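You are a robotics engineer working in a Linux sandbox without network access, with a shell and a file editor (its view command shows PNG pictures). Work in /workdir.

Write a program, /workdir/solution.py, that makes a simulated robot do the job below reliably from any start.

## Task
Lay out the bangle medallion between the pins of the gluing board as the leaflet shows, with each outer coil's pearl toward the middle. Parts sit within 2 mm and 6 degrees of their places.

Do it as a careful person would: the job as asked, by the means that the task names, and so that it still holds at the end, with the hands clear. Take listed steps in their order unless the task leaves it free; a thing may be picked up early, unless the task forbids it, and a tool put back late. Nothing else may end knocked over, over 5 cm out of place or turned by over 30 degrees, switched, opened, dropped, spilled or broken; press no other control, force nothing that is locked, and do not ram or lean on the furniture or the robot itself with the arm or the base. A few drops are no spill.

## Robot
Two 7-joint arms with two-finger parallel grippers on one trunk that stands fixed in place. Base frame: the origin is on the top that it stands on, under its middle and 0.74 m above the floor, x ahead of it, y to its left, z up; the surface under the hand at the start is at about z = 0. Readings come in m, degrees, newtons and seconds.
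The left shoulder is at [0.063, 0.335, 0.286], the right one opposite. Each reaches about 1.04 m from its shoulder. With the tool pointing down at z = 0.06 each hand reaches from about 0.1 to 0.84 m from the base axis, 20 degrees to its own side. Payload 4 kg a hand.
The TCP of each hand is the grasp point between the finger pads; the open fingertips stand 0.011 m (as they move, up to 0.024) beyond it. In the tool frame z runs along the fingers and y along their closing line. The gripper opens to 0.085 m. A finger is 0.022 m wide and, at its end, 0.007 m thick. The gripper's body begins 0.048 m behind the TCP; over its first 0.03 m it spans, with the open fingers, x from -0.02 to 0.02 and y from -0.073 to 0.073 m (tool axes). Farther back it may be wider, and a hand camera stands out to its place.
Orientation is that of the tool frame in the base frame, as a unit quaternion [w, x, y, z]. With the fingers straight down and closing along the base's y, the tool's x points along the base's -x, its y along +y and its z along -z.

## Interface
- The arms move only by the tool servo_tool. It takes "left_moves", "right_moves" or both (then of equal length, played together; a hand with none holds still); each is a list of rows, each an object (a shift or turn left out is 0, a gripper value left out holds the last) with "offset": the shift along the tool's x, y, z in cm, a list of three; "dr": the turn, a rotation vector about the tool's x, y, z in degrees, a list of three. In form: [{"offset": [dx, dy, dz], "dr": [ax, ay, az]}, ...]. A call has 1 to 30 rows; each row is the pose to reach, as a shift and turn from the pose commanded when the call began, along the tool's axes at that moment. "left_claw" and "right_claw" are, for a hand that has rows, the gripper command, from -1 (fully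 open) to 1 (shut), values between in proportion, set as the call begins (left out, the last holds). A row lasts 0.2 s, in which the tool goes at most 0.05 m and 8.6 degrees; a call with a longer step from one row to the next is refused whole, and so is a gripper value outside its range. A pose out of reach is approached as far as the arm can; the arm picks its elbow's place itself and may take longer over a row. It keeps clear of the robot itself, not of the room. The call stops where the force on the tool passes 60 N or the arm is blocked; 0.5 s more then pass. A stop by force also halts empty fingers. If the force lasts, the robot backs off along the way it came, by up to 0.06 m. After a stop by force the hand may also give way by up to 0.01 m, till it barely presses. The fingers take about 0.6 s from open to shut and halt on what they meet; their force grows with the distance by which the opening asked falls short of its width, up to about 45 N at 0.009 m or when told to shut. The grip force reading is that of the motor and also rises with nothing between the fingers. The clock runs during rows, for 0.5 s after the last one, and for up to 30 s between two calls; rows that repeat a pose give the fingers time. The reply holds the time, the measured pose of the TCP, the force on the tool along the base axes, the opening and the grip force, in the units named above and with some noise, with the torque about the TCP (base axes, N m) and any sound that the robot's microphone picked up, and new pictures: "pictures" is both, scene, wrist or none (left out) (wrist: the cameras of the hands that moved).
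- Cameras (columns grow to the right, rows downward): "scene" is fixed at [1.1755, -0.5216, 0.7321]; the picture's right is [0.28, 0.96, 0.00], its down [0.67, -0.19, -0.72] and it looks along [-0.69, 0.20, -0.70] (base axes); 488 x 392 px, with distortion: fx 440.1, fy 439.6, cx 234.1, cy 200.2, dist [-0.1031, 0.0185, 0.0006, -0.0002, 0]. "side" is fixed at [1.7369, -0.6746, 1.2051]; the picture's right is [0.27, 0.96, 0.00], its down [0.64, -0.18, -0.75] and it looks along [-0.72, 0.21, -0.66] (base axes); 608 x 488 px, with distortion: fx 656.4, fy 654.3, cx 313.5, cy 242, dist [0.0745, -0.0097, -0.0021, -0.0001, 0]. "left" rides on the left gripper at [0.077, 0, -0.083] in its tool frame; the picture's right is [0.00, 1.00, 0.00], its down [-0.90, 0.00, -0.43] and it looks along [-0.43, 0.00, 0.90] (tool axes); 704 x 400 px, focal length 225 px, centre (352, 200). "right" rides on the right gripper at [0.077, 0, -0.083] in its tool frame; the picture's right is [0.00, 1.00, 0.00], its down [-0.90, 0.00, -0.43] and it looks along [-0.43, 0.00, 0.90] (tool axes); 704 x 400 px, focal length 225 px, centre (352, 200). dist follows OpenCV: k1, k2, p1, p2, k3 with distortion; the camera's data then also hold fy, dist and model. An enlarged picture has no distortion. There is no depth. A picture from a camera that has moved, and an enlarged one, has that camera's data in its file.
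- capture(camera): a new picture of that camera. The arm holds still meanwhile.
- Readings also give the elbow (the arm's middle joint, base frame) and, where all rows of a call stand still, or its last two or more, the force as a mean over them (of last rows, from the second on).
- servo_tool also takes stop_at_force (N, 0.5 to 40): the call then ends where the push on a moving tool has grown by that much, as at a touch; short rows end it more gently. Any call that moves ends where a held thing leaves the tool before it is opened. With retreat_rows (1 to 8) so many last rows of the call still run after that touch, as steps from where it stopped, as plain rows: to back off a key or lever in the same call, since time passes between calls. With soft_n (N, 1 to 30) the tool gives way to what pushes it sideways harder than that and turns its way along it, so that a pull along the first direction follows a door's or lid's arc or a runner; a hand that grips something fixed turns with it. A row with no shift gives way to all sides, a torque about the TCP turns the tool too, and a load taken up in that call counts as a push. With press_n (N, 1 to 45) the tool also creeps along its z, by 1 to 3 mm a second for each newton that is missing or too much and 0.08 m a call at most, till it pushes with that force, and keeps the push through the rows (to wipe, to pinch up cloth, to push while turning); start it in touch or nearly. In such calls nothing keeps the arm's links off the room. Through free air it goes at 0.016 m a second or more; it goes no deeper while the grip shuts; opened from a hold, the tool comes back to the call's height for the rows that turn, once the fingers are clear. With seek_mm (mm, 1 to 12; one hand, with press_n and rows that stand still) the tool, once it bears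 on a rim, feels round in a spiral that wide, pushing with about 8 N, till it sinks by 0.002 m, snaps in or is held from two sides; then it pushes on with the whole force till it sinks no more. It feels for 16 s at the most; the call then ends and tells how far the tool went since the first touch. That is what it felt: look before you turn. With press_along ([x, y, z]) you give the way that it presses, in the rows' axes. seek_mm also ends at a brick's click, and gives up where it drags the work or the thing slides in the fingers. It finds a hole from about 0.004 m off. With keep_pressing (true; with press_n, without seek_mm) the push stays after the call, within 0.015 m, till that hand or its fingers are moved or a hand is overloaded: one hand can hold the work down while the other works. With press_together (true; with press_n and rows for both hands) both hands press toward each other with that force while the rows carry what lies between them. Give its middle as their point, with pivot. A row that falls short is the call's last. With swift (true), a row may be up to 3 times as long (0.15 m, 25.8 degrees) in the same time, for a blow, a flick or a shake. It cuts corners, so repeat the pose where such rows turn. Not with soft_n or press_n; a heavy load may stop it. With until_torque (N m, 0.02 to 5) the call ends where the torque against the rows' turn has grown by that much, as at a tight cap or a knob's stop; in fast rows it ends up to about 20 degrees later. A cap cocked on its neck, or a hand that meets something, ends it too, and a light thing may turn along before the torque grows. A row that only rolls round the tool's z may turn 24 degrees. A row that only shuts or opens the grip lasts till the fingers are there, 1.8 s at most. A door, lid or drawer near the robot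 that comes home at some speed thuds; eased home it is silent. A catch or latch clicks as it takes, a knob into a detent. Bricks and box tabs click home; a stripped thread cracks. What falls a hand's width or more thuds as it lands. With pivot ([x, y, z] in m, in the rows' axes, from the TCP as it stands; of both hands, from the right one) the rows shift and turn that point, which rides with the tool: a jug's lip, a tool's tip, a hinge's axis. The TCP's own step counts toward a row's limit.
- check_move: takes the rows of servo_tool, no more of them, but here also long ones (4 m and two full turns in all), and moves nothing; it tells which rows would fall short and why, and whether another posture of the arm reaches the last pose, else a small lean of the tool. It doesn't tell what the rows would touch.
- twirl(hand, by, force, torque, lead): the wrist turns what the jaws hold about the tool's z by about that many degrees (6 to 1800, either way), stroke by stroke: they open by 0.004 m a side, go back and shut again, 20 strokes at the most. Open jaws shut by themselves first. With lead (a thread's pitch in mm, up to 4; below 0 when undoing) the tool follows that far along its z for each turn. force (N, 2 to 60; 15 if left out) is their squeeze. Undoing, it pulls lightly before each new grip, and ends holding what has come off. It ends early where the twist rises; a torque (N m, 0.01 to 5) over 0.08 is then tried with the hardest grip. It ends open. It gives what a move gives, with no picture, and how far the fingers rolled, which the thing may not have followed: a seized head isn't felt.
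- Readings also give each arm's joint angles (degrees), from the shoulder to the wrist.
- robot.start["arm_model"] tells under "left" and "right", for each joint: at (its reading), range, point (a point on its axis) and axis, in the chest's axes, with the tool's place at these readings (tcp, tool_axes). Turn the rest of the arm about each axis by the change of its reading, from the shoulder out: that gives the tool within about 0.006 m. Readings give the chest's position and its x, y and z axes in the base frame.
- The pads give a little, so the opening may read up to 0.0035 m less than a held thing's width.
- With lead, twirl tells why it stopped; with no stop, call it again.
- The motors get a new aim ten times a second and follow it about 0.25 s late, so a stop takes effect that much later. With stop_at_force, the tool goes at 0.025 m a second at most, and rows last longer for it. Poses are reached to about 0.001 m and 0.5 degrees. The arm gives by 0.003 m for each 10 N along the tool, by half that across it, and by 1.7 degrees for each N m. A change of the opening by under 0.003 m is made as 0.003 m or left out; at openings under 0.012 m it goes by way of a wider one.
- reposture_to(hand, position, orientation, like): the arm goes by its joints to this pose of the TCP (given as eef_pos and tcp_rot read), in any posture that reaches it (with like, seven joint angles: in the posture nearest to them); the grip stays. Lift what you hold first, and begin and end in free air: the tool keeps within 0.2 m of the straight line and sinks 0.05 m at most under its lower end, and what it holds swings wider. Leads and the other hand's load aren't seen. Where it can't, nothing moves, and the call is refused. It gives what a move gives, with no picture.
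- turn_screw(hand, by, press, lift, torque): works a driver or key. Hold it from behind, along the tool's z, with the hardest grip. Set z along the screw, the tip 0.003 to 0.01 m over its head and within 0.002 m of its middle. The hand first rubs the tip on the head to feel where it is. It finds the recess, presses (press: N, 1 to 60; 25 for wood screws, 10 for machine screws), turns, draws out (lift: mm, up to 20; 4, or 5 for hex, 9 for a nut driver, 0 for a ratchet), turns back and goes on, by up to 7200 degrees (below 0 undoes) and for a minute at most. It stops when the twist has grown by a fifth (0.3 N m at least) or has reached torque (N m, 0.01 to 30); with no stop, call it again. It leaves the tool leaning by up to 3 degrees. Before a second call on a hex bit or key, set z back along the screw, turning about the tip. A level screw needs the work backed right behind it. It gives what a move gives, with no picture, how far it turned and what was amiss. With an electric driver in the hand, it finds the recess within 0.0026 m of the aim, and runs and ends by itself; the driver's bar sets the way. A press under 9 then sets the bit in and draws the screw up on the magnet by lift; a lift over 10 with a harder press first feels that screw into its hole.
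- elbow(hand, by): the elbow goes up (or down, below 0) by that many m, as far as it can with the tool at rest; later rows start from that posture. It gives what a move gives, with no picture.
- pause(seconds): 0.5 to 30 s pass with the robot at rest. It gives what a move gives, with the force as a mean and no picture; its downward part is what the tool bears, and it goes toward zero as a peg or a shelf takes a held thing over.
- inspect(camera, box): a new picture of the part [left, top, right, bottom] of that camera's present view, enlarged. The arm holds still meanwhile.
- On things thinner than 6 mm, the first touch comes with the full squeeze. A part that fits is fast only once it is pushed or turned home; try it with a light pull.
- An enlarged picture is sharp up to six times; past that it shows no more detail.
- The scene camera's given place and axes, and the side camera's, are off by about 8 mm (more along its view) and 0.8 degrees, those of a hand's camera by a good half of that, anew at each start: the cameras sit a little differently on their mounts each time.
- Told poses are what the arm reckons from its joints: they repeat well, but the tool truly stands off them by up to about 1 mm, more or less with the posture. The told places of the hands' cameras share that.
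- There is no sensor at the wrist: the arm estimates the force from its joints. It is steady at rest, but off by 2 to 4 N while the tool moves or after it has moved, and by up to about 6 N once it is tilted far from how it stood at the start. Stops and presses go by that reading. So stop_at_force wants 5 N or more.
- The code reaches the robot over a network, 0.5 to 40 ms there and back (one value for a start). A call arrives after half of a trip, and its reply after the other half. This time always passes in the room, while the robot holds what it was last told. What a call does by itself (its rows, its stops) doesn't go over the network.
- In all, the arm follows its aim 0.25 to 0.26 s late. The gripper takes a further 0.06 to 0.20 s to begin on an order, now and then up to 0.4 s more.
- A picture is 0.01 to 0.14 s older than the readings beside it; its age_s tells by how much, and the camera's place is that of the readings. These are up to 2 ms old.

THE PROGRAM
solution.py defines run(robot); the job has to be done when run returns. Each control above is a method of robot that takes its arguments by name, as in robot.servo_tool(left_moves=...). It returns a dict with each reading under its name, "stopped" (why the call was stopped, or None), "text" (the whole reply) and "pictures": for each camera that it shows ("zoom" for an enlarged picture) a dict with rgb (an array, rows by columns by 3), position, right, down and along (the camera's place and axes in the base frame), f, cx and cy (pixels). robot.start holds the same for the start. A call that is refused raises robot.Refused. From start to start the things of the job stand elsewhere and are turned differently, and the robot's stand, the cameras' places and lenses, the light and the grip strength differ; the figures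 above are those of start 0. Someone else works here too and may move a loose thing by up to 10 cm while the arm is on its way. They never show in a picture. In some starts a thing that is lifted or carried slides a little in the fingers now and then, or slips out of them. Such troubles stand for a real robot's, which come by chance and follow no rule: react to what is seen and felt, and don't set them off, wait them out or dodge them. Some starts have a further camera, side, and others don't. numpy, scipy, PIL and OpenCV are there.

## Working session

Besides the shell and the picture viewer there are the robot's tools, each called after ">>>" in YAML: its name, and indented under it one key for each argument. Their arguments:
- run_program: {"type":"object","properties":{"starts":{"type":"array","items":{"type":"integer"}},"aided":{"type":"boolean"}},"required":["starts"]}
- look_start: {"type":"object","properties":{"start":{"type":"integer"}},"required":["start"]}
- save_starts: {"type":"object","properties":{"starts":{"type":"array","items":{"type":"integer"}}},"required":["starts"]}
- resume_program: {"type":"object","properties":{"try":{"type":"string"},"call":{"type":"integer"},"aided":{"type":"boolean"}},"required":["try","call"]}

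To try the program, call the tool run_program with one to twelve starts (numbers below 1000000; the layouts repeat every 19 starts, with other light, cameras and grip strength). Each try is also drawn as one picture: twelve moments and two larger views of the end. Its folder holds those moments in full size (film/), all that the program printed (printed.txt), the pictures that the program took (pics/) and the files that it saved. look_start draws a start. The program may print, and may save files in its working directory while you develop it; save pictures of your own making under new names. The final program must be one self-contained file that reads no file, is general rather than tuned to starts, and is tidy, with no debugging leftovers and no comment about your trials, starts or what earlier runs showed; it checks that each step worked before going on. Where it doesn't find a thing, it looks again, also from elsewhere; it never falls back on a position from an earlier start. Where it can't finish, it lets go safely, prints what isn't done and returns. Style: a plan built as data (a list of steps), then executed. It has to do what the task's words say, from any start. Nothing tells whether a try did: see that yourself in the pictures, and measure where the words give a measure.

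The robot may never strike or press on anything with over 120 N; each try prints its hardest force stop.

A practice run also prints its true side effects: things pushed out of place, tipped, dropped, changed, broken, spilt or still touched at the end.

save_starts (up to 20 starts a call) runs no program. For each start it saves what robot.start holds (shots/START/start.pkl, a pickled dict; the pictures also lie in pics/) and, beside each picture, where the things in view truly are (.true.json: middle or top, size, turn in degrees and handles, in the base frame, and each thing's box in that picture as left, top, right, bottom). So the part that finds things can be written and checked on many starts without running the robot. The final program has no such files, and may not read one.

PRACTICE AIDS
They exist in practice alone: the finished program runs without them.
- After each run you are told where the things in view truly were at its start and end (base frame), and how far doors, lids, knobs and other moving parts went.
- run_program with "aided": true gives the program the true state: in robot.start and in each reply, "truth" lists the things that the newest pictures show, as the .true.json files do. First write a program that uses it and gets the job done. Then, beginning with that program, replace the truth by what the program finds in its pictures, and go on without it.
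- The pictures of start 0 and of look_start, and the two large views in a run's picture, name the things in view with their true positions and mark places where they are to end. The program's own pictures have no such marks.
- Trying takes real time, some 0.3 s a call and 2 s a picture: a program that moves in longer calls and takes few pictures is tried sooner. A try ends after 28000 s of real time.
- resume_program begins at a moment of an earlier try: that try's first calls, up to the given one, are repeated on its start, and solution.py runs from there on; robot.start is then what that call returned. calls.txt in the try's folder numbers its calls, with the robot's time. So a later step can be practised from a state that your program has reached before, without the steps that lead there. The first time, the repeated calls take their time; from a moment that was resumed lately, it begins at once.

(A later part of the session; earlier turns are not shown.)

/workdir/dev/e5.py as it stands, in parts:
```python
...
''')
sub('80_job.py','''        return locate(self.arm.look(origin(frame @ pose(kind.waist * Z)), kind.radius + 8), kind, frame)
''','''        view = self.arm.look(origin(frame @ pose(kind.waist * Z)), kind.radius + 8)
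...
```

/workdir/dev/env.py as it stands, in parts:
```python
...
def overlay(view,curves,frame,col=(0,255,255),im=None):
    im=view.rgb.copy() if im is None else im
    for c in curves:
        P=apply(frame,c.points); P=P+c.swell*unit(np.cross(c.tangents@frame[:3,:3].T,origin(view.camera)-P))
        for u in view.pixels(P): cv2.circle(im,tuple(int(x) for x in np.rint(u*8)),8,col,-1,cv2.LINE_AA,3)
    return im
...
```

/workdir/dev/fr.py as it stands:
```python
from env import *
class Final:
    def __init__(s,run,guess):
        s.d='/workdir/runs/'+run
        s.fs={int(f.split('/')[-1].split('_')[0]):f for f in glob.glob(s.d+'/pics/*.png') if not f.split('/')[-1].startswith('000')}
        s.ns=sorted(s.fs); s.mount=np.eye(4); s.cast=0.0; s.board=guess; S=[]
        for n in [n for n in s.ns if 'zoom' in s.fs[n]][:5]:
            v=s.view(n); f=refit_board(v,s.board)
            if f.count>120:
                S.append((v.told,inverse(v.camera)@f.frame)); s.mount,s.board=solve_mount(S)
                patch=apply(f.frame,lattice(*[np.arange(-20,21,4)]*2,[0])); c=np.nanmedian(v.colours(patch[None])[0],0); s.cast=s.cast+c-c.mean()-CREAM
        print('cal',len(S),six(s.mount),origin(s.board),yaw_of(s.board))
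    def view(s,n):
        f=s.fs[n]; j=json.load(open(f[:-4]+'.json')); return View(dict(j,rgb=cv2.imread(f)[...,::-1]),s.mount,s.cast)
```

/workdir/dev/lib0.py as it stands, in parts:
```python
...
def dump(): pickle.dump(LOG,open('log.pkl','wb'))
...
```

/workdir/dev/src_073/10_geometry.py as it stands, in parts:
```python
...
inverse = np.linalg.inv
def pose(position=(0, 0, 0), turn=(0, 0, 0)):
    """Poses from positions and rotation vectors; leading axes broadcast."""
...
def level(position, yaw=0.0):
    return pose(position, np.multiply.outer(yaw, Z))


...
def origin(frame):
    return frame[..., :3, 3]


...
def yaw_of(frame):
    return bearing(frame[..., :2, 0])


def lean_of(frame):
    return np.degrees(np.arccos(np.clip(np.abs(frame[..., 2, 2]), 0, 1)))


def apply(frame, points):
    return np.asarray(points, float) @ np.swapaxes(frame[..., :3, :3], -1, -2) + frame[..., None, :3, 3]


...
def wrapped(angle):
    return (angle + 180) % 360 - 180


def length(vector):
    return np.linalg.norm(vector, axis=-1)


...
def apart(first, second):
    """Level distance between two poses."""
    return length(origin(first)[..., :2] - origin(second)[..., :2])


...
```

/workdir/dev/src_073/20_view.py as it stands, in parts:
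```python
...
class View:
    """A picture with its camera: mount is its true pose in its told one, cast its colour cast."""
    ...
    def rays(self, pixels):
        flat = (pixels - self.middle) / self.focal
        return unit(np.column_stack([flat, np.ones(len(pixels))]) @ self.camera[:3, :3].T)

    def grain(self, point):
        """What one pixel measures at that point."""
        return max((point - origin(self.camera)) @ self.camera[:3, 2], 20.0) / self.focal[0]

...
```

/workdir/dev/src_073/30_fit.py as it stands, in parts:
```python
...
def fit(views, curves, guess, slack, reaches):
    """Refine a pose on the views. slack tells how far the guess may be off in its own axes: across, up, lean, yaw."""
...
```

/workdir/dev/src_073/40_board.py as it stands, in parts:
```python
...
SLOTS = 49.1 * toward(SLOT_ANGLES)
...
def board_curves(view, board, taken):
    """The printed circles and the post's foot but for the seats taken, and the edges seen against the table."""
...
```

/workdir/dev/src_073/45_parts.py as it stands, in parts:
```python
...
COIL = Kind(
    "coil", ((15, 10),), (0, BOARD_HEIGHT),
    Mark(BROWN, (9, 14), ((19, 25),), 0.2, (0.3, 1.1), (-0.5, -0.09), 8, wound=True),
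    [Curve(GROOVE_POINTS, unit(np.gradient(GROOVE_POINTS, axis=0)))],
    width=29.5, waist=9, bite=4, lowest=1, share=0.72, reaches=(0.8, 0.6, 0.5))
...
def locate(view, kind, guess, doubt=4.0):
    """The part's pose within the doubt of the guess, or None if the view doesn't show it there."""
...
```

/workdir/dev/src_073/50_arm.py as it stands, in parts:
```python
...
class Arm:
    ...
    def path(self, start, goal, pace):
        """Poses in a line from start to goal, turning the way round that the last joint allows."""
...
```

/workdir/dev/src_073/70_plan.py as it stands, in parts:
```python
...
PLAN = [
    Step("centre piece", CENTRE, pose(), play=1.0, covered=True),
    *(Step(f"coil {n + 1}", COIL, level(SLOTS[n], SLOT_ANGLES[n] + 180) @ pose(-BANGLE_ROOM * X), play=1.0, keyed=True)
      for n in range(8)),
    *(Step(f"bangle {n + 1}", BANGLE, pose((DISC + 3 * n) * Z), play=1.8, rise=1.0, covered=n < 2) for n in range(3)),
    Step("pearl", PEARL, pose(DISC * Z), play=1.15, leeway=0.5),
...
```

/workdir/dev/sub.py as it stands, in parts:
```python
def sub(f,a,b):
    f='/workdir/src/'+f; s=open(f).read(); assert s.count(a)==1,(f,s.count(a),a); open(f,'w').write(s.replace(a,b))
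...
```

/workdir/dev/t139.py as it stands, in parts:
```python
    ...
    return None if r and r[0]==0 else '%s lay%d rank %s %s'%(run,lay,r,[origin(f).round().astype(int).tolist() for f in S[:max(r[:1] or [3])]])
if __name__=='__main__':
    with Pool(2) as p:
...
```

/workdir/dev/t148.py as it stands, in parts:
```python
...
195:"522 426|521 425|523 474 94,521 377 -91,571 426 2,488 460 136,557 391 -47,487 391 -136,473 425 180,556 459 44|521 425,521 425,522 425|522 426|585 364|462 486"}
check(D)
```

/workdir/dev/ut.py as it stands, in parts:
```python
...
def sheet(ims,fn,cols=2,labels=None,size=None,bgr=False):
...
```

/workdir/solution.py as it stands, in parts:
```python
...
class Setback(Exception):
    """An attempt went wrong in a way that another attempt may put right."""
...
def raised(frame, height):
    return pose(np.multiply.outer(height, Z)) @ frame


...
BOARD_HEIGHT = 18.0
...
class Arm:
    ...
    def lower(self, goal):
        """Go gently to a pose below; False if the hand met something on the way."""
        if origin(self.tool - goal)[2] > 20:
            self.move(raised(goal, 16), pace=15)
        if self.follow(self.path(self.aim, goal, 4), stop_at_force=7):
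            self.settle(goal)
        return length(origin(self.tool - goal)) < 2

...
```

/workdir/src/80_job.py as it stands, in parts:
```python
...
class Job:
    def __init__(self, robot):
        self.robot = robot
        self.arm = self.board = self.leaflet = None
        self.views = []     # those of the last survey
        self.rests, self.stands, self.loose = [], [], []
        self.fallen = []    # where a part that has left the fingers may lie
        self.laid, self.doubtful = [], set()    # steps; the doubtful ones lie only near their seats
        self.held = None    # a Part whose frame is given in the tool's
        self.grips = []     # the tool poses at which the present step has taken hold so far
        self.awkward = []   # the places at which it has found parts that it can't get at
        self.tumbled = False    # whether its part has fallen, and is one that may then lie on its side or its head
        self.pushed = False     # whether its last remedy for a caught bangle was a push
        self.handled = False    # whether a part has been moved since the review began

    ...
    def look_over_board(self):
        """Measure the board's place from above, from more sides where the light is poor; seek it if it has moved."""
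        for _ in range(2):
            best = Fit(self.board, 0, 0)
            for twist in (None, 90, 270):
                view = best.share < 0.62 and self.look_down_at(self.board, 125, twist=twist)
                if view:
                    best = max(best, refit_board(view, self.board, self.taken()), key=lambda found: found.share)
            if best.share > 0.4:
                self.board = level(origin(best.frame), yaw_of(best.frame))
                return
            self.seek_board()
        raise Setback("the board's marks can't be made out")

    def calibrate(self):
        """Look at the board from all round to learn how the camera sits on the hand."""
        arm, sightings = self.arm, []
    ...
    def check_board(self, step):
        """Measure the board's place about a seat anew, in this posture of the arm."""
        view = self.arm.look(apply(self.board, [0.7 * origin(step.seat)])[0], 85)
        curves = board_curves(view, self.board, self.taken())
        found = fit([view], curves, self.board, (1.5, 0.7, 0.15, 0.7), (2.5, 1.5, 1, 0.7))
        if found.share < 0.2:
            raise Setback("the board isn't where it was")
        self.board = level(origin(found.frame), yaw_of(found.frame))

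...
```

```bash
cd /workdir/dev; cat > t149.py <<'E'
from fr import *
run,a,b=sys.argv[1],int(sys.argv[2]),int(sys.argv[3])
F=Final(run, level((496.5,-451,18),-135)); board=F.board
taken=[s.seat for s in PLAN]
for n in [n for n in F.ns if a<=n<=b and 'zoom' in F.fs[n]]:
    v=F.view(n); r=v.rays(np.array([[352.,200]]))[0]; e=origin(v.camera); hit=e+r*(25-e[2])/r[2]
    half=200*v.grain(hit); loc=apply(inverse(board),[hit])[0]
    if half>60:
        if length(loc[:2])>80: continue
        f=fit([v],board_curves(v,board,taken),board,(1.5,.7,.15,.7),(2.5,1.5,1,.7))
        if f.share>.2: board=level(origin(f.frame),yaw_of(f.frame))
        print(n,'   board %.2f'%f.share,origin(board).round(1),'%.1f'%yaw_of(board))
    else:
        k=np.argmin(length(SLOTS[:,:2]-loc[:2]))
        if length(SLOTS[k,:2]-loc[:2])>12: continue
        s=PLAN[1+k]; f=locate(v,COIL,board@s.seat,8)
        if f:
            m=inverse(board@s.seat)@f.frame
            print(n,s.name,'%.2f'%f.share,origin(m).round(1),'lean %.0f yaw %.1f'%(lean_of(m),yaw_of(m)),'slant %.0f'%np.degrees(np.arccos(-r[2])))
        else: print(n,s.name,None)
E
python t149.py 074_start174 630 1160 | sed 's/  */ /g' | paste -sd'|' | fold -w 4000
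```

```text
cal 5 [-0.48 2.99 -4.57 -0.33 -0.56 -0.02] [ 496.67 -449.86 17.85] -134.88528508196063|632 coil 6 0.98 [ 1.2 -0.1 -0.2] lean 0 yaw 1.3 slant 20|638 board 0.75 [ 498.1 -451.4 15.9] -134.6|639 coil 6 1.00 [-0.1 -1.3 1.9] lean 0 yaw 0.7 slant 17|641 coil 6 1.00 [-0.1 -1.6 1.9] lean 0 yaw 0.8 slant 3|642 board 0.97 [ 497.4 -450.8 15.9] -134.7|643 coil 6 1.00 [ 0.5 -0.8 1.9] lean 0 yaw 0.5 slant 3|645 coil 7 0.99 [-1.5 -0.7 2.2] lean 0 yaw -2.0 slant 3|646 board 0.92 [ 497.5 -450.9 15.5] -134.7|647 coil 7 1.00 [-1.6 -0.5 2.6] lean 0 yaw -2.0 slant 3|650 coil 7 0.94 [-1.3 -0.6 2.7] lean 0 yaw -1.5 slant 35|657 board 0.59 [ 496.6 -451. 17.4] -134.9|663 coil 7 None|705 board 0.79 [ 497.9 -452. 17.7] -134.7|707 coil 7 1.00 [ 0.5 -0.3 5.5] lean 20 yaw -0.2 slant 3|708 board 0.98 [ 497.6 -451.9 17.6] -134.7|709 coil 7 None|711 coil 7 None|724 board 0.71 [ 497. -452.1 17.8] -134.8|729 coil 7 0.85 [-0.6 0.4 3.2] lean 10 yaw -10.7 slant 36|734 coil 7 0.53 [-3.3 0.4 2.1] lean 7 yaw 134.4 slant 47|762 board 0.84 [ 498. -452.6 17.7] -134.7|780 coil 7 None|781 board 0.98 [ 498.8 -451.3 16.1] -134.7|783 coil 7 None|786 coil 7 None|793 board 0.47 [ 497.8 -452. 17.4] -134.9|802 coil 7 0.54 [-0.6 -1.6 3.3] lean 12 yaw 164.7 slant 50|835 board 0.33 [ 497. -452.9 17.5] -135.0|836 coil 7 0.74 [0.5 0.8 0.4] lean 0 yaw 2.2 slant 60|839 coil 8 0.99 [-1.2 1.4 0.8] lean 0 yaw -3.0 slant 3|840 board 0.99 [ 497.8 -452.8 17.4] -134.7|841 coil 8 1.00 [-1.7 1.5 0.8] lean 0 yaw -3.0 slant 3|846 board 0.74 [ 498.3 -451.4 16.9] -134.6|851 board 0.76 [ 496.8 -453.6 17. ] -134.4|855 board 0.79 [ 496.6 -453.7 16.1] -134.5|862 board 0.69 [ 497.6 -451.1 16.8] -134.7|876 board 0.81 [ 498. -452.8 17.5] -134.7|881 board 0.85 [ 497.6 -452.6 17.5] -134.7|884 board 0.71 [ 497.3 -451. 16.6] -134.7|897 board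 0.85 [ 498.1 -452.7 17.3] -134.7|901 board 0.92 [ 496.9 -453. 17.4] -134.6|906 board 0.90 [ 498. -451.7 16.1] -134.7|909 board 0.42 [ 497.8 -452.5 17.3] -135.1|911 coil 1 1.00 [0.1 1.1 0.6] lean 0 yaw -3.5 slant 3|912 board 0.89 [ 497.6 -453.2 17.4] -134.6|913 coil 1 1.00 [0.7 1.7 0.5] lean 0 yaw -3.7 slant 3|917 board 0.46 [ 497.7 -452.2 17.3] -135.1|919 coil 1 1.00 [-0.2 0.8 0.5] lean 0 yaw -3.5 slant 3|920 board 0.95 [ 497.4 -452.8 17.4] -134.7|921 coil 1 1.00 [0.5 1.5 0.5] lean 0 yaw -3.7 slant 3|923 coil 2 1.00 [ 0.7 -0.8 0.1] lean 0 yaw 0.0 slant 3|924 board 0.83 [ 497.1 -452.7 16.7] -134.6|925 coil 2 1.00 [ 0.5 -1.1 1. ] lean 0 yaw 0.0 slant 3|927 coil 3 1.00 [-0.4 -1.6 1. ] lean 0 yaw 2.2 slant 3|928 board 0.86 [ 497.9 -452.1 17.5] -134.6|929 coil 3 1.00 [-0.4 -0.3 0.3] lean 0 yaw 2.0 slant 3|931 coil 4 1.00 [-0.4 -0.3 0.4] lean 0 yaw 2.0 slant 2|932 board 0.93 [ 497.7 -451.7 17.6] -134.7|933 coil 4 1.00 [-0.5 -0. 0.1] lean 0 yaw 2.0 slant 2|935 coil 5 1.00 [-0.2 -0.3 0.3] lean 0 yaw -3.0 slant 3|936 board 0.91 [ 498.5 -452.9 17.7] -134.7|937 coil 5 1.00 [-0.1 -1.3 0.1] lean 0 yaw -3.2 slant 3|939 coil 6 1.00 [-1.6 -1.4 0.2] lean 0 yaw 1.2 slant 2|940 board 0.91 [ 498.1 -452.2 17.4] -134.7|941 coil 6 1.00 [-0.7 -1. 0.7] lean 0 yaw 1.0 slant 3|943 coil 7 1.00 [-1.3 -0.2 0.8] lean 0 yaw 2.0 slant 2|944 board 1.00 [ 498.4 -452.7 17.5] -134.7|945 coil 7 1.00 [-1.9 0.1 0.6] lean 0 yaw 2.2 slant 3|947 coil 8 1.00 [-2.3 1.3 0.6] lean 0 yaw -3.0 slant 3|948 board 0.99 [ 498.3 -452.9 17.8] -134.7|949 coil 8 1.00 [-2.1 1.6 0.3] lean 0 yaw -3.0 slant 4|951 coil 8 0.99 [-1.5 1.4 0.8] lean 0 yaw -1.5 slant 28|963 board 0.59 [ 496.7 -453.6 16. ] -134.6|966 board 0.95 [ 498.8 -451.5 16.2] -134.7|968 coil 8 1.00 [-2.5 -0.2 2. ] lean 0 yaw -3.2 slant 2|969 board 0.86 [ 499.3 -451.4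 16. ] -134.7|970 coil 8 1.00 [-2.7 -0.3 2.2] lean 0 yaw -3.2 slant 2|972 coil 8 0.99 [-2.5 -0.5 2.4] lean 0 yaw -2.0 slant 27|978 board 0.85 [ 497.1 -452.5 16.8] -134.7|993 coil 8 0.94 [0.2 0.5 5.8] lean 0 yaw -3.0 slant 32|997 coil 8 0.94 [ 0.1 -0. 1. ] lean 0 yaw -1.2 slant 32|1005 board 0.79 [ 497. -453. 16.3] -134.7|1006 coil 8 1.00 [0.9 0.5 2.1] lean 0 yaw -0.0 slant 27|1008 coil 8 0.99 [0.1 0.6 1.8
] lean 0 yaw -1.3 slant 3|1009 board 0.79 [ 496.7 -453.6 15.8] -134.6|1010 coil 8 0.99 [0.6 1.4 2.5] lean 0 yaw -1.5 slant 3|1012 coil 8 0.83 [1. 1. 2.] lean 1 yaw -2.3 slant 49|1021 board 0.68 [ 496.3 -454.3 17.3] -134.7|1027 coil 8 0.65 [-1.9 0.3 1.2] lean 0 yaw -8.7 slant 56|1031 board 0.49 [ 495.6 -454.7 17.4] -134.6|1032 coil 8 0.81 [3. 1. 1.2] lean 0 yaw 1.2 slant 49|1034 coil 8 0.99 [1.1 1.4 0.8] lean 0 yaw -0.0 slant 3|1035 board 0.98 [ 496.7 -453.5 16. ] -134.6|1036 coil 8 1.00 [0.4 0.3 2.1] lean 0 yaw 0.2 slant 3|1038 coil 8 0.87 [1.5 0. 2.5] lean 0 yaw 1.0 slant 44|1044 board 0.72 [ 497. -453.4 17. ] -134.6|1050 coil 8 None|1062 coil 8 None|1066 board 0.81 [ 496.2 -454.2 17.4] -134.7|1067 coil 8 0.82 [3.2 1.5 1.2] lean 0 yaw 4.2 slant 45|1069 coil 8 1.00 [1.3 2.2 0.3] lean 0 yaw 3.2 slant 3|1070 board 0.96 [ 497. -453.7 15.9] -134.6|1071 coil 8 0.99 [1. 1.6 2.1] lean 0 yaw 3.0 slant 3|1075 board 0.76 [ 496.7 -453.5 16.3] -134.5|1091 coil 8 1.00 [1.2 1.7 1.9] lean 0 yaw 2.6 slant 2|1092 board 0.87 [ 499.1 -451.7 16. ] -134.6|1093 coil 8 1.00 [-1.2 -0.2 2.1] lean 0 yaw 2.8 slant 3|1095 coil 8 0.98 [-0.4 -0.8 2.4] lean 0 yaw 4.5 slant 31|1103 board 0.78 [ 497. -453.3 16.5] -134.5|1112 coil 8 None|1117 board 0.88 [ 497.1 -453.1 17. ] -134.5|1118 coil 8 0.98 [0.8 0. 1.6] lean 0 yaw -1.3 slant 31|1124 board 0.82 [ 496.7 -454.3 16.7] -134.4|1128 board 0.51 [ 497.6 -452.5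 17. ] -134.5|1130 board 0.65 [ 497.6 -452.9 17.5] -134.6|1142 board 0.77 [ 496.7 -454.1 16.9] -134.4|1146 board 0.71 [ 497.9 -452.1 16.8] -134.6|1150 board 0.98 [ 498.6 -452. 16.2] -134.6|1154 board 0.95 [ 496.7 -453.7 16.3] -134.6
```

```bash
cd /workdir; sed -n 20,85p src/40_board.py; cat src/30_fit.py
```

```text
def board_curves(view, board, taken):
    """The printed circles and the post's foot but for the seats taken, and the edges seen against the table."""
    def free(centre):
        return all(apart(pose(centre), seat) > 5 for seat in taken)

    curves = [circle(radius, int(2.2 * radius), centre, contrast=0.06, ground=(0.12, 0.58))
              for centre, radius in PRINTED_CIRCLES if free(centre)]
    eye = origin(inverse(board) @ view.camera)
    if free(POST):
        facing = bearing(eye - POST) + np.linspace(-80, 80, 24)
        curves.append(Curve(POST + 16 * toward(facing), toward(facing + 90), BROWN, 0.2, 1, blur=0.4))
    for quarter in range(4):
        outward, along = toward(90.0 * quarter), toward(90.0 * quarter + 90)
        distance, half = np.roll(BOARD_HALF, quarter)
        if eye @ outward < distance - 5:
            points = distance * outward + np.outer(np.arange(8 - half, half - 7, 4), along)
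            curves.append(Curve(points, np.tile(along, (len(points), 1)), WARM, 0.08, 1, -0.35, (-0.3, 0.58), 0.8))
    return curves


def likeness(samples, pattern):
    samples = samples - samples.mean(-1, keepdims=True)
    return samples @ unit(pattern - pattern.mean()) / (length(samples) + 1e-3)


def spot_board(view, around, half, step):
    """How well the best place for the board matches the view (1 at best), and that rough pose."""
    chart = Chart(view, level([*around[:2], BOARD_HEIGHT]), half, step)
    spots = lattice(np.arange(-146, 147, 4), np.arange(-94, 95, 4), [0])
    inside = (np.abs(spots[:, :2]) < BOARD_HALF).all(1)
    brown = (length(spots - POST) < 16) | (length(spots[:, None] - THICK_PINS).min(1) < 4.5)
    warm, bright, dusky = chart.tone(WARM), chart.tone(BRIGHT), chart.tone(BROWN)
    yaws = np.arange(0, 360, step)
    offsets = apply(about(Z, yaws), spots - POST)[..., :2] / step
    best = (0.0, chart.frame)
    for cell in chart.peaks(chart.band(dusky, 0, 13) - chart.band(dusky, 21, 30), 15, 0.2)[:20]:
        scores = (likeness(chart.read(warm, cell + offsets), inside + 1.5 * brown)
                  - likeness(chart.read(bright, cell + offsets[:, inside]), 1.0 * brown[inside])) / 2
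        if scores.max() > best[0]:
            best = (scores.max(), chart.frame_at(cell, yaws[scores.argmax()]) @ pose(-POST))
    return best


def refit_board(view, guess, taken=()):
    """The board's pose in a view, from a guess that may be off by a finger's width."""
    curves, shifts = board_curves(view, guess, taken), lattice([-8, 0, 8], [-8, 0, 8], [0])
    return best_fit(fit([view], curves, start, (10, 8, 1.5, 5), (5, 3, 2, 1.2, 0.8)) for start in guess @ pose(shifts))


def solve_mount(sightings):
    """The camera's mount and the board's pose that best agree with pairs of (told camera, board in camera)."""
    marks = lattice([-60, 60], [-40, 40], [0])
    first = sightings[0][0] @ sightings[0][1]

    def unpack(values):
        return pose(values[:3], values[3:6]), level(values[6:9], values[9])

    def misses(values):
        mount, board = unpack(values)
        seen = [apply(told @ mount @ board_seen, marks) - apply(board, marks) for told, board_seen in sightings]
        return np.concatenate([np.ravel(seen), values[:3] / 8, values[3:6], [values[8] - BOARD_HEIGHT]])

    answer = optimize.least_squares(misses, [0] * 6 + [*origin(first), yaw_of(first)], loss="soft_l1")
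    return unpack(answer.x)


# ---------------------------------------------------------------- fitting outlines to pictures

@dataclass
class Curve:
    """A dark line (side 0), or a border whose tone is higher inside (1) or outside (-1); with no tone, any border."""
    points: np.ndarray
    tangents: np.ndarray
    tone: tuple = BRIGHT
    contrast: float = 0.08
    side: int = 0
    swell: float = 0.0          # the border of a tube or ball lies this far out from the points
    ground: tuple = (-9, 9)     # the warmth allowed on both sides of it
    blur: float = 0.0           # for a border with broad, even ground on both sides
    upper: bool = False         # only where it faces upward, for a thing that lies on others of its colour


@dataclass
class Fit:
    frame: np.ndarray
    share: float                # of the curves' points in view, those that the pictures bear out
    count: int


def best_fit(fits):
    return max(filter(None, fits), key=lambda found: found.count, default=None)


def circle(radius, count, centre=(0, 0, 0), **traits):
    angles = np.arange(count) * 360 / count
    return Curve(centre + radius * toward(angles), toward(angles + 90), **traits)


def trace(view, curve, frame, reach):
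    """Seek a curve within reach of where the frame puts it.

    Gives a row for each point found: the point, the normal of the plane of sight in which it
    was found and that plane's distance from the base origin; also how many points were in view.
    """
    eye = origin(view.camera)
    points, tangents = apply(frame, curve.points), curve.tangents @ frame[:3, :3].T
    outward = unit(np.cross(tangents, eye - points))
    step = max(view.grain(origin(frame)) / 2, 0.05)
    flank = max(int(round(max(1.5 * curve.blur, 0.3 if curve.side else 0.55) / step)), 3 if curve.side else 5)
    span = int(reach / step) + 2
    offsets = np.arange(-span - flank, span + flank + 1) * step + curve.swell
    colours = view.colours(points[:, None] + offsets[:, None] * outward[:, None])
    if curve.blur:
        colours = ndimage.gaussian_filter1d(colours, curve.blur / step, axis=1, mode="nearest")
    inner, middle, outer = colours[:, :-2 * flank], colours[:, flank:-flank], colours[:, 2 * flank:]
    if curve.tone is None:
        strength = shape = length(inner - outer)
    elif curve.side:
        strength = shape = curve.side * (inner - outer) @ curve.tone
    else:
        strength = np.minimum((inner - middle) @ curve.tone, (outer - middle) @ curve.tone)
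        shape = ((inner + outer) / 2 - middle) @ curve.tone
    allowed = (colours @ WARM > curve.ground[0]) & (colours @ WARM < curve.ground[1])
    strength = np.where(allowed[:, :-2 * flank] & allowed[:, 2 * flank:], strength, 0)
    nearness = 1 - 0.4 * np.abs(np.arange(-span, span + 1)) / span
    best = np.clip(np.argmax(np.nan_to_num(strength) * nearness, 1), 1, 2 * span - 1)
    rows = np.arange(len(points))
    before, at, after = (shape[rows, best + k] for k in (-1, 0, 1))
    nudge = np.clip(0.5 * (before - after) / np.minimum(before - 2 * at + after, -1e-6), -2, 2)
    in_view = np.isfinite(middle[:, span, 0]) & (curve.side * outward[:, 2] > (0.1 if curve.upper else -2))
    found = in_view & (strength[rows, best] > curve.contrast) & np.isfinite(nudge)
    spots = points + (offsets[best + flank] + step * nudge)[:, None] * outward
    normals = unit(np.cross(tangents, eye - spots))
    table = np.column_stack([curve.points, normals, normals @ eye - curve.swell])
    return table[found], int(in_view.sum())


def fit(views, curves, guess, slack, reaches):
    """Refine a pose on the views. slack tells how far the guess may be off in its own axes: across, up, lean, yaw."""
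    axes = np.kron(np.eye(2), guess[:3, :3])
    stiffness = axes * np.array(slack, float)[[0, 0, 1, 2, 2, 3]] ** -2 @ axes.T
    frame = guess
    for reach in reaches:
        traces = [trace(view, curve, frame, reach) for view in views for curve in curves]
        local, normals, distances = np.split(np.vstack([table for table, _ in traces]), [3, 6], 1)
        for _ in range(6):
            points = apply(frame, local)
            misses = (normals * points).sum(1) - distances[:, 0]
            slopes = np.hstack([normals, np.radians(np.cross(points - origin(frame), normals))])
            weighted = slopes.T * 6 / (1 + (4 * misses / reach) ** 2)
            drift = np.append(origin(frame) - origin(guess), turn_of(frame @ inverse(guess)))
            change = -np.linalg.solve(weighted @ slopes + stiffness, weighted @ misses + stiffness @ drift)
            frame = pose(origin(frame) + change[:3], change[3:]) @ pose(-origin(frame)) @ frame
    count = int((np.abs(misses) < 0.45 * reaches[-1]).sum())
    return Fit(frame, count / max(sum(seen for _, seen in traces), 1), count)
```

```bash
cd /workdir/dev; grep -n "def overlay" -A14 env.py; grep -n "def sheet" -A8 env.py; cat > t150.py <<'E'
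from fr import *
run=sys.argv[1]
F=Final(run, level((496.5,-451,18),-135)); board=level((497.5,-453,18),-134.7)
taken=[s.seat for s in PLAN]; ims=[]
for n in map(int,sys.argv[2:]):
    v=F.view(n); C=board_curves(v,board,taken)
    f=fit([v],C,board,(1.5,.7,.15,.7),(2.5,1.5,1,.7)); print(n,f.share,f.count,origin(f.frame).round(1),len(C))
    ims.append(overlay(v,C,f.frame))
sheet(ims,'a.png',2,size=(704,400))
E
python t150.py 074_start174 966 1035 944 1070
```

```text
6:def overlay(view,curves,frame,col=(0,255,255),im=None):
7-    im=view.rgb.copy() if im is None else im
8-    for c in curves:
9-        P=apply(frame,c.points); P=P+c.swell*unit(np.cross(c.tangents@frame[:3,:3].T,origin(view.camera)-P))
10-        for u in view.pixels(P): cv2.circle(im,tuple(int(x) for x in np.rint(u*8)),8,col,-1,cv2.LINE_AA,3)
11-    return im
12-def views(run,only=None):
13-    d='/workdir/runs/'+run
14-    out=[]
15-    fs=sorted((f for f in glob.glob(d+'/pics/*.png') if not f.split('/')[-1].startswith('000')),key=lambda f:int(f.split('/')[-1].split('_')[0]))
16-    E=pickle.load(open(d+'/views.pkl','rb'))
17-    if len(fs)!=len(E): print('pics',len(fs),'views',len(E))
18-    for n,e in enumerate(E):
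19-        if only and not only(n,e): out.append(None); continue
20-        t=e['told']; v=View(dict(rgb=cv2.imread(fs[n])[...,::-1] if len(fs)==len(E) else cv2.imdecode(e['png'],1),position=origin(t)/1000,right=t[:3,0],down=t[:3,1],along=t[:3,2],f=e['focal'][0],cx=e['middle'][0],cy=e['middle'][1]),e['mount'],e['cast'])
cal 5 [-0.48  2.99 -4.57 -0.33 -0.56 -0.02] [ 496.67 -449.86   17.85] -134.88528508196063
966 0.9548872180451128 127 [ 498.8 -451.5   16.3] 4
1035 0.9805825242718447 101 [ 496.8 -453.5   16.1] 4
944 1.0 96 [ 498.4 -452.7   17.5] 4
1070 0.9615384615384616 100 [ 497.1 -453.7   16.1] 4
```

View /workdir/dev/a.png

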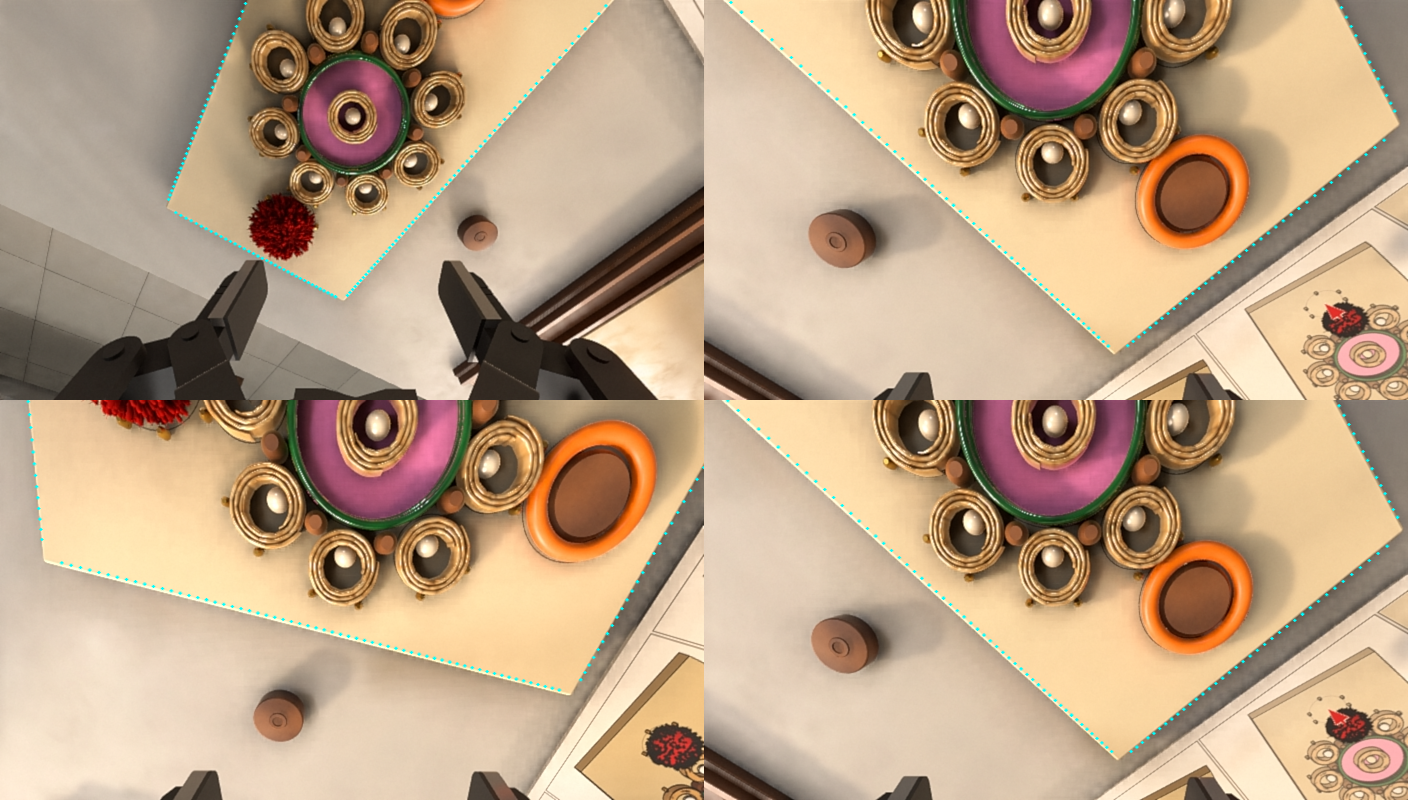

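```bash
cd /workdir/dev; cat > t151.py <<'E'
# cache the review's (board view, coil frame) pairs
from fr import *
import os
from multiprocessing import Pool
def work(d):
    run=d.split('/')[-1]; out=f'/workdir/dev/cache/{run}.rev'
    if os.path.exists(out): return
    s=int(run.split('start')[1])%19
    g={5:((522,425.6,18),-45),8:((486.6,461,18),-45),18:((486.6,461,18),-45),6:((531.6,-486.4,18),-135)}.get(s,((496.5,-451,18),-135))
    F=Final(run,level(*g)); cal=F.board; ns=[n for n in F.ns if 'zoom' in F.fs[n]]; info={}
    for n in ns:
        j=json.load(open(F.fs[n][:-4]+'.json')); v=View(dict(j,rgb=np.zeros((400,704,3),np.uint8)),F.mount,F.cast) if 0 else None
    res=[]
    tail=ns[-48:]; V={n:F.view(n) for n in tail}
    def geo(v):
        r=v.rays(np.array([[352.,200]]))[0]; e=origin(v.camera); hit=e+r*(25-e[2])/r[2]; return 200*v.grain(hit),apply(inverse(cal),[hit])[0],-r[2]
    G={n:geo(V[n]) for n in tail}
    for a,b,c in zip(tail,tail[1:],tail[2:]):
        if b==a+1 and c==b+1 and G[b][0]>60 and G[c][0]<60 and G[a][0]<60 and G[c][2]>0.98:
            k=np.argmin(length(SLOTS[:,:2]-G[c][1][:2]))
            if length(SLOTS[k,:2]-G[c][1][:2])<8:
                f=locate(V[c],COIL,cal@PLAN[1+k].seat,6)
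                if f: res.append((k,b,f.frame))
    pickle.dump(dict(mount=F.mount,cast=F.cast,cal=cal,res=res,files={b:F.fs[b] for _,b,_ in res}),open(out,'wb'))
if __name__=='__main__':
    ds=sorted(sum((glob.glob(f'/workdir/runs/{r}_start*') for r in ('071','072','073','074')),[]))
    with Pool(2) as p: p.map(work,ds,1)
E
time timeout 570 python t151.py > t151.out 2>&1; tail -3 t151.out; ls cache/*.rev | wc -l
cat > t152.py <<'E'
from env import *
def load():
    R={}
    for f in sorted(glob.glob('/workdir/dev/cache/*.rev')):
        c=pickle.load(open(f,'rb')); R[f.split('/')[-1][:-4]]=c
    return R
def pic(f,c): return View(dict(json.load(open(f[:-4]+'.json')),rgb=cv2.imread(f)[...,::-1]),c['mount'],c['cast'])
taken=[s.seat for s in PLAN]
if __name__=='__main__':
  for run,c in load().items():
    Z_=[];L=[];C=[]
    for k,b,fr in c['res']:
        v=pic(c['files'][b],c); f=fit([v],board_curves(v,c['cal'],taken),c['cal'],(1.5,.7,.15,.7),(2.5,1.5,1,.7)); B=level(origin(f.frame),yaw_of(f.frame))
        m=inverse(B@PLAN[1+k].seat)@fr; Z_.append(origin(B)[2]); L.append(apart(m,pose())); C.append(origin(fr)[2])
    if Z_: print(run[4:],len(Z_),'cal %.1f board z %.1f..%.1f coil z %.1f..%.1f dz max %.1f lat max %.1f'%(origin(c['cal'])[2],min(Z_),max(Z_),min(C),max(C),np.abs(np.subtract(C,Z_)).max(),max(L)))
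E
python t152.py
```

```text
cal 5 [ 3.04 -1.23 -0.53 -0.5  -0.07 -0.13] [ 532.57 -487.45   17.37] -135.0968954974346
cal 5 [-0.25  1.04 -7.99  0.08 -0.23 -0.22] [486.18 461.72  18.18] -45.10969201412391
cal 5 [ 0.98  3.52 -2.82  0.25 -0.53  0.03] [ 496.59 -450.05   17.87] -134.85521167095763
48
start136 8 cal 17.5 board z 17.1..18.0 coil z 17.2..18.1 dz max 0.3 lat max 1.3
start137 8 cal 18.0 board z 16.7..18.5 coil z 17.9..18.5 dz max 1.5 lat max 1.2
start138 8 cal 18.2 board z 17.7..18.4 coil z 18.3..18.9 dz max 1.1 lat max 1.0
start139 8 cal 17.8 board z 17.3..17.8 coil z 17.7..18.6 dz max 0.7 lat max 1.0
start140 8 cal 17.5 board z 17.1..18.2 coil z 17.1..17.8 dz max 0.5 lat max 1.4
start141 8 cal 18.0 board z 17.3..18.1 coil z 18.0..18.6 dz max 1.0 lat max 1.0
start142 8 cal 17.8 board z 17.6..18.1 coil z 18.0..18.4 dz max 0.5 lat max 0.6
start143 8 cal 17.8 board z 17.2..18.0 coil z 17.6..18.2 dz max 0.7 lat max 1.1
start144 8 cal 17.8 board z 17.4..17.9 coil z 18.0..18.4 dz max 0.8 lat max 0.8
start145 7 cal 18.0 board z 17.6..17.9 coil z 17.7..18.2 dz max 0.3 lat max 1.6
start146 8 cal 17.9 board z 17.6..18.2 coil z 17.7..18.4 dz max 0.3 lat max 1.3
start147 8 cal 17.7 board z 17.6..18.3 coil z 17.6..18.4 dz max 0.7 lat max 1.3
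start148 8 cal 17.8 board z 17.7..18.0 coil z 18.0..18.2 dz max 0.5 lat max 0.8
start149 8 cal 17.8 board z 17.3..18.3 coil z 17.9..18.2 dz max 0.8 lat max 1.0
start151 8 cal 18.5 board z 17.8..18.7 coil z 18.3..18.9 dz max 0.9 lat max 0.8
start152 8 cal 17.6 board z 17.2..17.6 coil z 17.0..18.0 dz max 0.4 lat max 0.6
start153 8 cal 17.9 board z 17.6..18.3 coil z 18.0..18.3 dz max 0.5 lat max 1.0
start154 8 cal 17.6 board z 17.4..17.9 coil z 17.6..17.9 dz max 0.5 lat max 1.3
start155 8 cal 17.7 board z 17.4..17.9 coil z 17.7..18.3 dz max 0.4 lat max 1.3
start156 8 cal 17.7 board z 16.8..17.9 coil z 17.8..18.3 dz max 1.5 lat max 1.5
start157 8 cal 17.8 board z 17.4..17.9 coil z 17.6..18.2 dz max 0.8 lat max 1.1
start158 8 cal 17.1 board z 16.9..17.6 coil z 17.4..17.7 dz max 0.5 lat max 1.1
start159 8 cal 17.6 board z 17.3..18.5 coil z 17.7..18.0 dz max 0.4 lat max 1.2
start160 8 cal 18.1 board z 17.7..18.6 coil z 18.2..19.0 dz max 0.7 lat max 1.3
start161 8 cal 17.7 board z 17.6..17.9 coil z 17.8..18.1 dz max 0.4 lat max 0.7
start162 8 cal 17.7 board z 17.4..17.8 coil z 17.7..18.1 dz max 0.6 lat max 1.3
start163 8 cal 17.7 board z 17.0..17.8 coil z 17.9..18.2 dz max 1.0 lat max 1.6
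start164 8 cal 17.8 board z 17.6..18.1 coil z 17.8..18.3 dz max 0.5 lat max 1.0
start165 7 cal 17.7 board z 17.5..18.3 coil z 17.9..18.2 dz max 0.5 lat max 1.1
start166 8 cal 17.3 board z 17.2..17.8 coil z 17.3..17.7 dz max 0.3 lat max 1.2
start167 8 cal 17.7 board z 17.4..17.9 coil z 17.8..18.1 dz max 0.5 lat max 1.3
start168 8 cal 18.1 board z 17.8..18.5 coil z 18.0..18.5 dz max 0.3 lat max 1.8
start169 8 cal 17.8 board z 17.5..18.3 coil z 17.7..18.5 dz max 0.5 lat max 1.2
start170 8 cal 18.0 board z 17.4..18.1 coil z 18.0..18.4 dz max 0.7 lat max 0.7
start188 8 cal 17.6 board z 17.1..18.1 coil z 17.6..18.5 dz max 0.6 lat max 0.8
start171 8 cal 17.9 board z 17.5..17.9 coil z 17.9..18.2 dz max 0.5 lat max 1.3
start172 8 cal 17.8 board z 17.7..18.0 coil z 18.0..18.3 dz max 0.5 lat max 1.3
start173 8 cal 17.6 board z 17.3..18.1 coil z 17.9..18.2 dz max 0.7 lat max 0.9
start174 3 cal 17.9 board z 16.0..16.1 coil z 18.0..18.2 dz max 2.1 lat max 1.8
start175 8 cal 18.0 board z 18.0..18.5 coil z 18.2..18.6 dz max 0.5 lat max 0.9
start176 8 cal 18.3 board z 17.8..18.1 coil z 18.3..18.8 dz max 0.7 lat max 1.1
start177 8 cal 17.4 board z 17.0..17.7 coil z 17.3..17.8 dz max 0.6 lat max 1.1
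start178 8 cal 17.8 board z 17.4..18.0 coil z 17.7..18.2 dz max 0.4 lat max 1.2
start189 8 cal 18.2 board z 17.8..18.5 coil z 18.5..18.7 dz max 0.8 lat max 0.9
start195 8 cal 17.8 board z 17.2..17.9 coil z 17.8..18.3 dz max 0.8 lat max 1.6
start207 7 cal 17.9 board z 17.6..18.0 coil z 17.8..18.3 dz max 0.4 lat max 1.4
start226 8 cal 19.3 board z 18.6..19.3 coil z 19.2..19.8 dz max 0.9 lat max 0.9
real	1m13.676s
user	2m15.685s
sys	0m3.947s
```

```bash
cd /workdir/dev; sed -i 's/^check(D)/if __name__=="__main__": check(D)/' t147.py t148.py; cat > t153.py <<'E'
from t152 import *
import t134,t147,t148
T={**t134.D,**t147.D,**t148.D}
R=load(); out={s:[] for s in (0.7,0.15,0.08,0.04,0.01)}; names=[]
for run,c in R.items():
    s=int(run.split('start')[1])
    if s not in T: continue
    b,_,co=[np.array([[float(x) for x in r.split()] for r in g.split(',')]) for g in T[s].split('|')[:3]]
    b=np.clip(co[:,:2].mean(0),b[0]-.5,b[0]+.5); TB=level((*b,18),-135 if b[1]<0 else -45)
    for k,n,fr in c['res']:
        seat=origin(TB@PLAN[1+k].seat); t=co[np.argmin(length(co[:,:2]-seat[:2]))]; true=apply(inverse(TB),[[t[0],t[1],18]])[0]
        v=pic(c['files'][n],c); C=board_curves(v,c['cal'],taken); names.append((s,k))
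        for sl in out:
            f=fit([v],C,c['cal'],(1.5,sl,.15,.7),(2.5,1.5,1,.7)); B=level(origin(f.frame),yaw_of(f.frame))
            out[sl].append([*(origin(inverse(B)@fr)-true),f.share])
for sl,E in out.items():
    E=np.array(E); l=length(E[:,:2]); print(sl,len(E),'lat rms %.2f p95 %.2f max %.2f'%(np.sqrt((l**2).mean()),np.percentile(l,95),l.max()),'z mean %.2f sd %.2f max %.2f'%(E[:,2].mean(),E[:,2].std(),np.abs(E[:,2]).max()),'share min %.2f'%E[:,3].min(),[names[i] for i in np.argsort(-l)[:4]])
E
python t153.py
```

```text
0.7 280 lat rms 0.85 p95 1.35 max 2.23 z mean 0.36 sd 0.33 max 2.05 share min 0.48 [(174, np.int64(7)), (174, np.int64(7)), (163, np.int64(5)), (160, np.int64(6))]
0.15 280 lat rms 0.88 p95 1.43 max 2.21 z mean 0.28 sd 0.19 max 0.88 share min 0.45 [(174, np.int64(7)), (137, np.int64(7)), (174, np.int64(7)), (174, np.int64(7))]
0.08 280 lat rms 0.89 p95 1.44 max 2.22 z mean 0.26 sd 0.20 max 0.90 share min 0.45 [(174, np.int64(7)), (137, np.int64(7)), (174, np.int64(7)), (174, np.int64(7))]
0.04 280 lat rms 0.89 p95 1.44 max 2.22 z mean 0.26 sd 0.21 max 0.90 share min 0.44 [(174, np.int64(7)), (137, np.int64(7)), (174, np.int64(7)), (174, np.int64(7))]
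0.01 280 lat rms 0.89 p95 1.44 max 2.22 z mean 0.25 sd 0.21 max 0.90 share min 0.44 [(174, np.int64(7)), (137, np.int64(7)), (174, np.int64(7)), (174, np.int64(7))]
```

```bash
cd /workdir/dev; cat > t154.py <<'E'
from t152 import *
import t134,t147,t148
T={**t134.D,**t147.D,**t148.D}
R=load(); E=[]
for run,c in R.items():
    s=int(run.split('start')[1])
    if s not in T or s==174: continue
    b,_,co=[np.array([[float(x) for x in r.split()] for r in g.split(',')]) for g in T[s].split('|')[:3]]
    b=np.clip(co[:,:2].mean(0),b[0]-.5,b[0]+.5); TB=level((*b,18),-135 if b[1]<0 else -45)
    for k,n,fr in c['res']:
        S=PLAN[1+k].seat; seat=origin(TB@S); t=co[np.argmin(length(co[:,:2]-seat[:2]))]; true=apply(inverse(TB),[[t[0],t[1],18]])[0]
        v=pic(c['files'][n],c); C=board_curves(v,c['cal'],taken)
        f=fit([v],C,c['cal'],(1.5,.15,.15,.7),(2.5,1.5,1,.7)); B=level(origin(f.frame),yaw_of(f.frame))
        e=origin(inverse(B)@fr)-true; eye=origin(inverse(B)@v.camera)
        right=(inverse(B)@v.camera)[:3,0]
        E.append([s,k,*e[:2],*(e@S[:3,:3])[:2],e@right,e@np.cross(Z,right),wrapped(yaw_of(inverse(B@S)@fr)-(t[2]-yaw_of(TB@S)-180)),wrapped(t[2]-yaw_of(TB@S)-180)])
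E=np.array(E); np.set_printoptions(precision=2,suppress=True)
print('board xy, seat xy, cam xy, yaw err, true yaw: mean',E[:,2:].mean(0),'sd',E[:,2:].std(0))
for k in range(8): print(k,E[E[:,1]==k,2:].mean(0))
m=np.array([E[E[:,0]==s,2:4].mean(0) for s in np.unique(E[:,0])]); print('per-run mean sd',m.std(0))
E
python t154.py
```

```text
board xy, seat xy, cam xy, yaw err, true yaw: mean [ 0.12 -0.18 -0.57 -0.12  0.   -0.26 -0.15  0.18] sd [0.62 0.56 0.4  0.48 0.53 0.62 0.68 1.65]
0 [ 0.34 -0.06 -0.34  0.06  0.21 -0.28 -0.23 -0.89]
1 [ 0.54  0.31 -0.6   0.16  0.54 -0.17 -0.49  1.24]
2 [ 0.25  0.3  -0.3   0.25  0.3  -0.02 -1.21  0.86]
3 [-0.58  0.11 -0.49 -0.33 -0.3   0.42 -0.39  1.12]
4 [-0.72 -0.11 -0.72 -0.11 -0.46  0.31 -0.2   0.21]
5 [-0.1  -0.73 -0.58 -0.45 -0.49 -0.52  0.25 -0.14]
6 [ 0.56 -0.64 -0.64 -0.56 -0.02 -0.91  0.65 -0.83]
7 [ 0.63 -0.62 -0.88 -0.01  0.21 -0.83  0.38 -0.03]
per-run mean sd [0.19 0.24]
```

```bash
cd /workdir/dev; python - <<'E'
from sub import *
sub('80_job.py','''        self.arm = self.board = self.leaflet = None
''','''        self.arm = self.board = self.leaflet = None
        self.top = BOARD_HEIGHT     # the board's height as the calibrated camera tells it
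''')
sub('80_job.py','''            raise Setback("the board's marks can't be made out")

    def survey(self):''','''            raise Setback("the board's marks can't be made out")
        self.top = origin(self.board)[2]

    def survey(self):''')
sub('80_job.py','''        curves = board_curves(view, self.board, self.taken())
        found = fit([view], curves, self.board, (1.5, 0.7, 0.15, 0.7), (2.5, 1.5, 1, 0.7))
''','''        # Its height is held fairly fast, since glare on its edges makes it look smaller, and so lower.
        guess = raised(self.board, self.top - origin(self.board)[2])
        found = fit([view], board_curves(view, guess, self.taken()), guess, (1.5, 0.15, 0.15, 0.7), (2.5, 1.5, 1, 0.7))
''')
E
cd /workdir; dev/build.sh final; awk 'length>120' src/*.py; diff solution.py dev/final_v7.py; cp solution.py dev/final_v8.py; cp -r src dev/src_075
```

```text
1713 solution.py
980d979
<         self.top = BOARD_HEIGHT     # the board's height as the calibrated camera tells it
1057d1055
<         self.top = origin(self.board)[2]
1387,1389c1385,1386
<         # Its height is held fairly fast, since glare on its edges makes it look smaller, and so lower.
<         guess = raised(self.board, self.top - origin(self.board)[2])
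<         found = fit([view], board_curves(view, guess, self.taken()), guess, (1.5, 0.15, 0.15, 0.7), (2.5, 1.5, 1, 0.7))
---
>         curves = board_curves(view, self.board, self.taken())
>         found = fit([view], curves, self.board, (1.5, 0.7, 0.15, 0.7), (2.5, 1.5, 1, 0.7))
```

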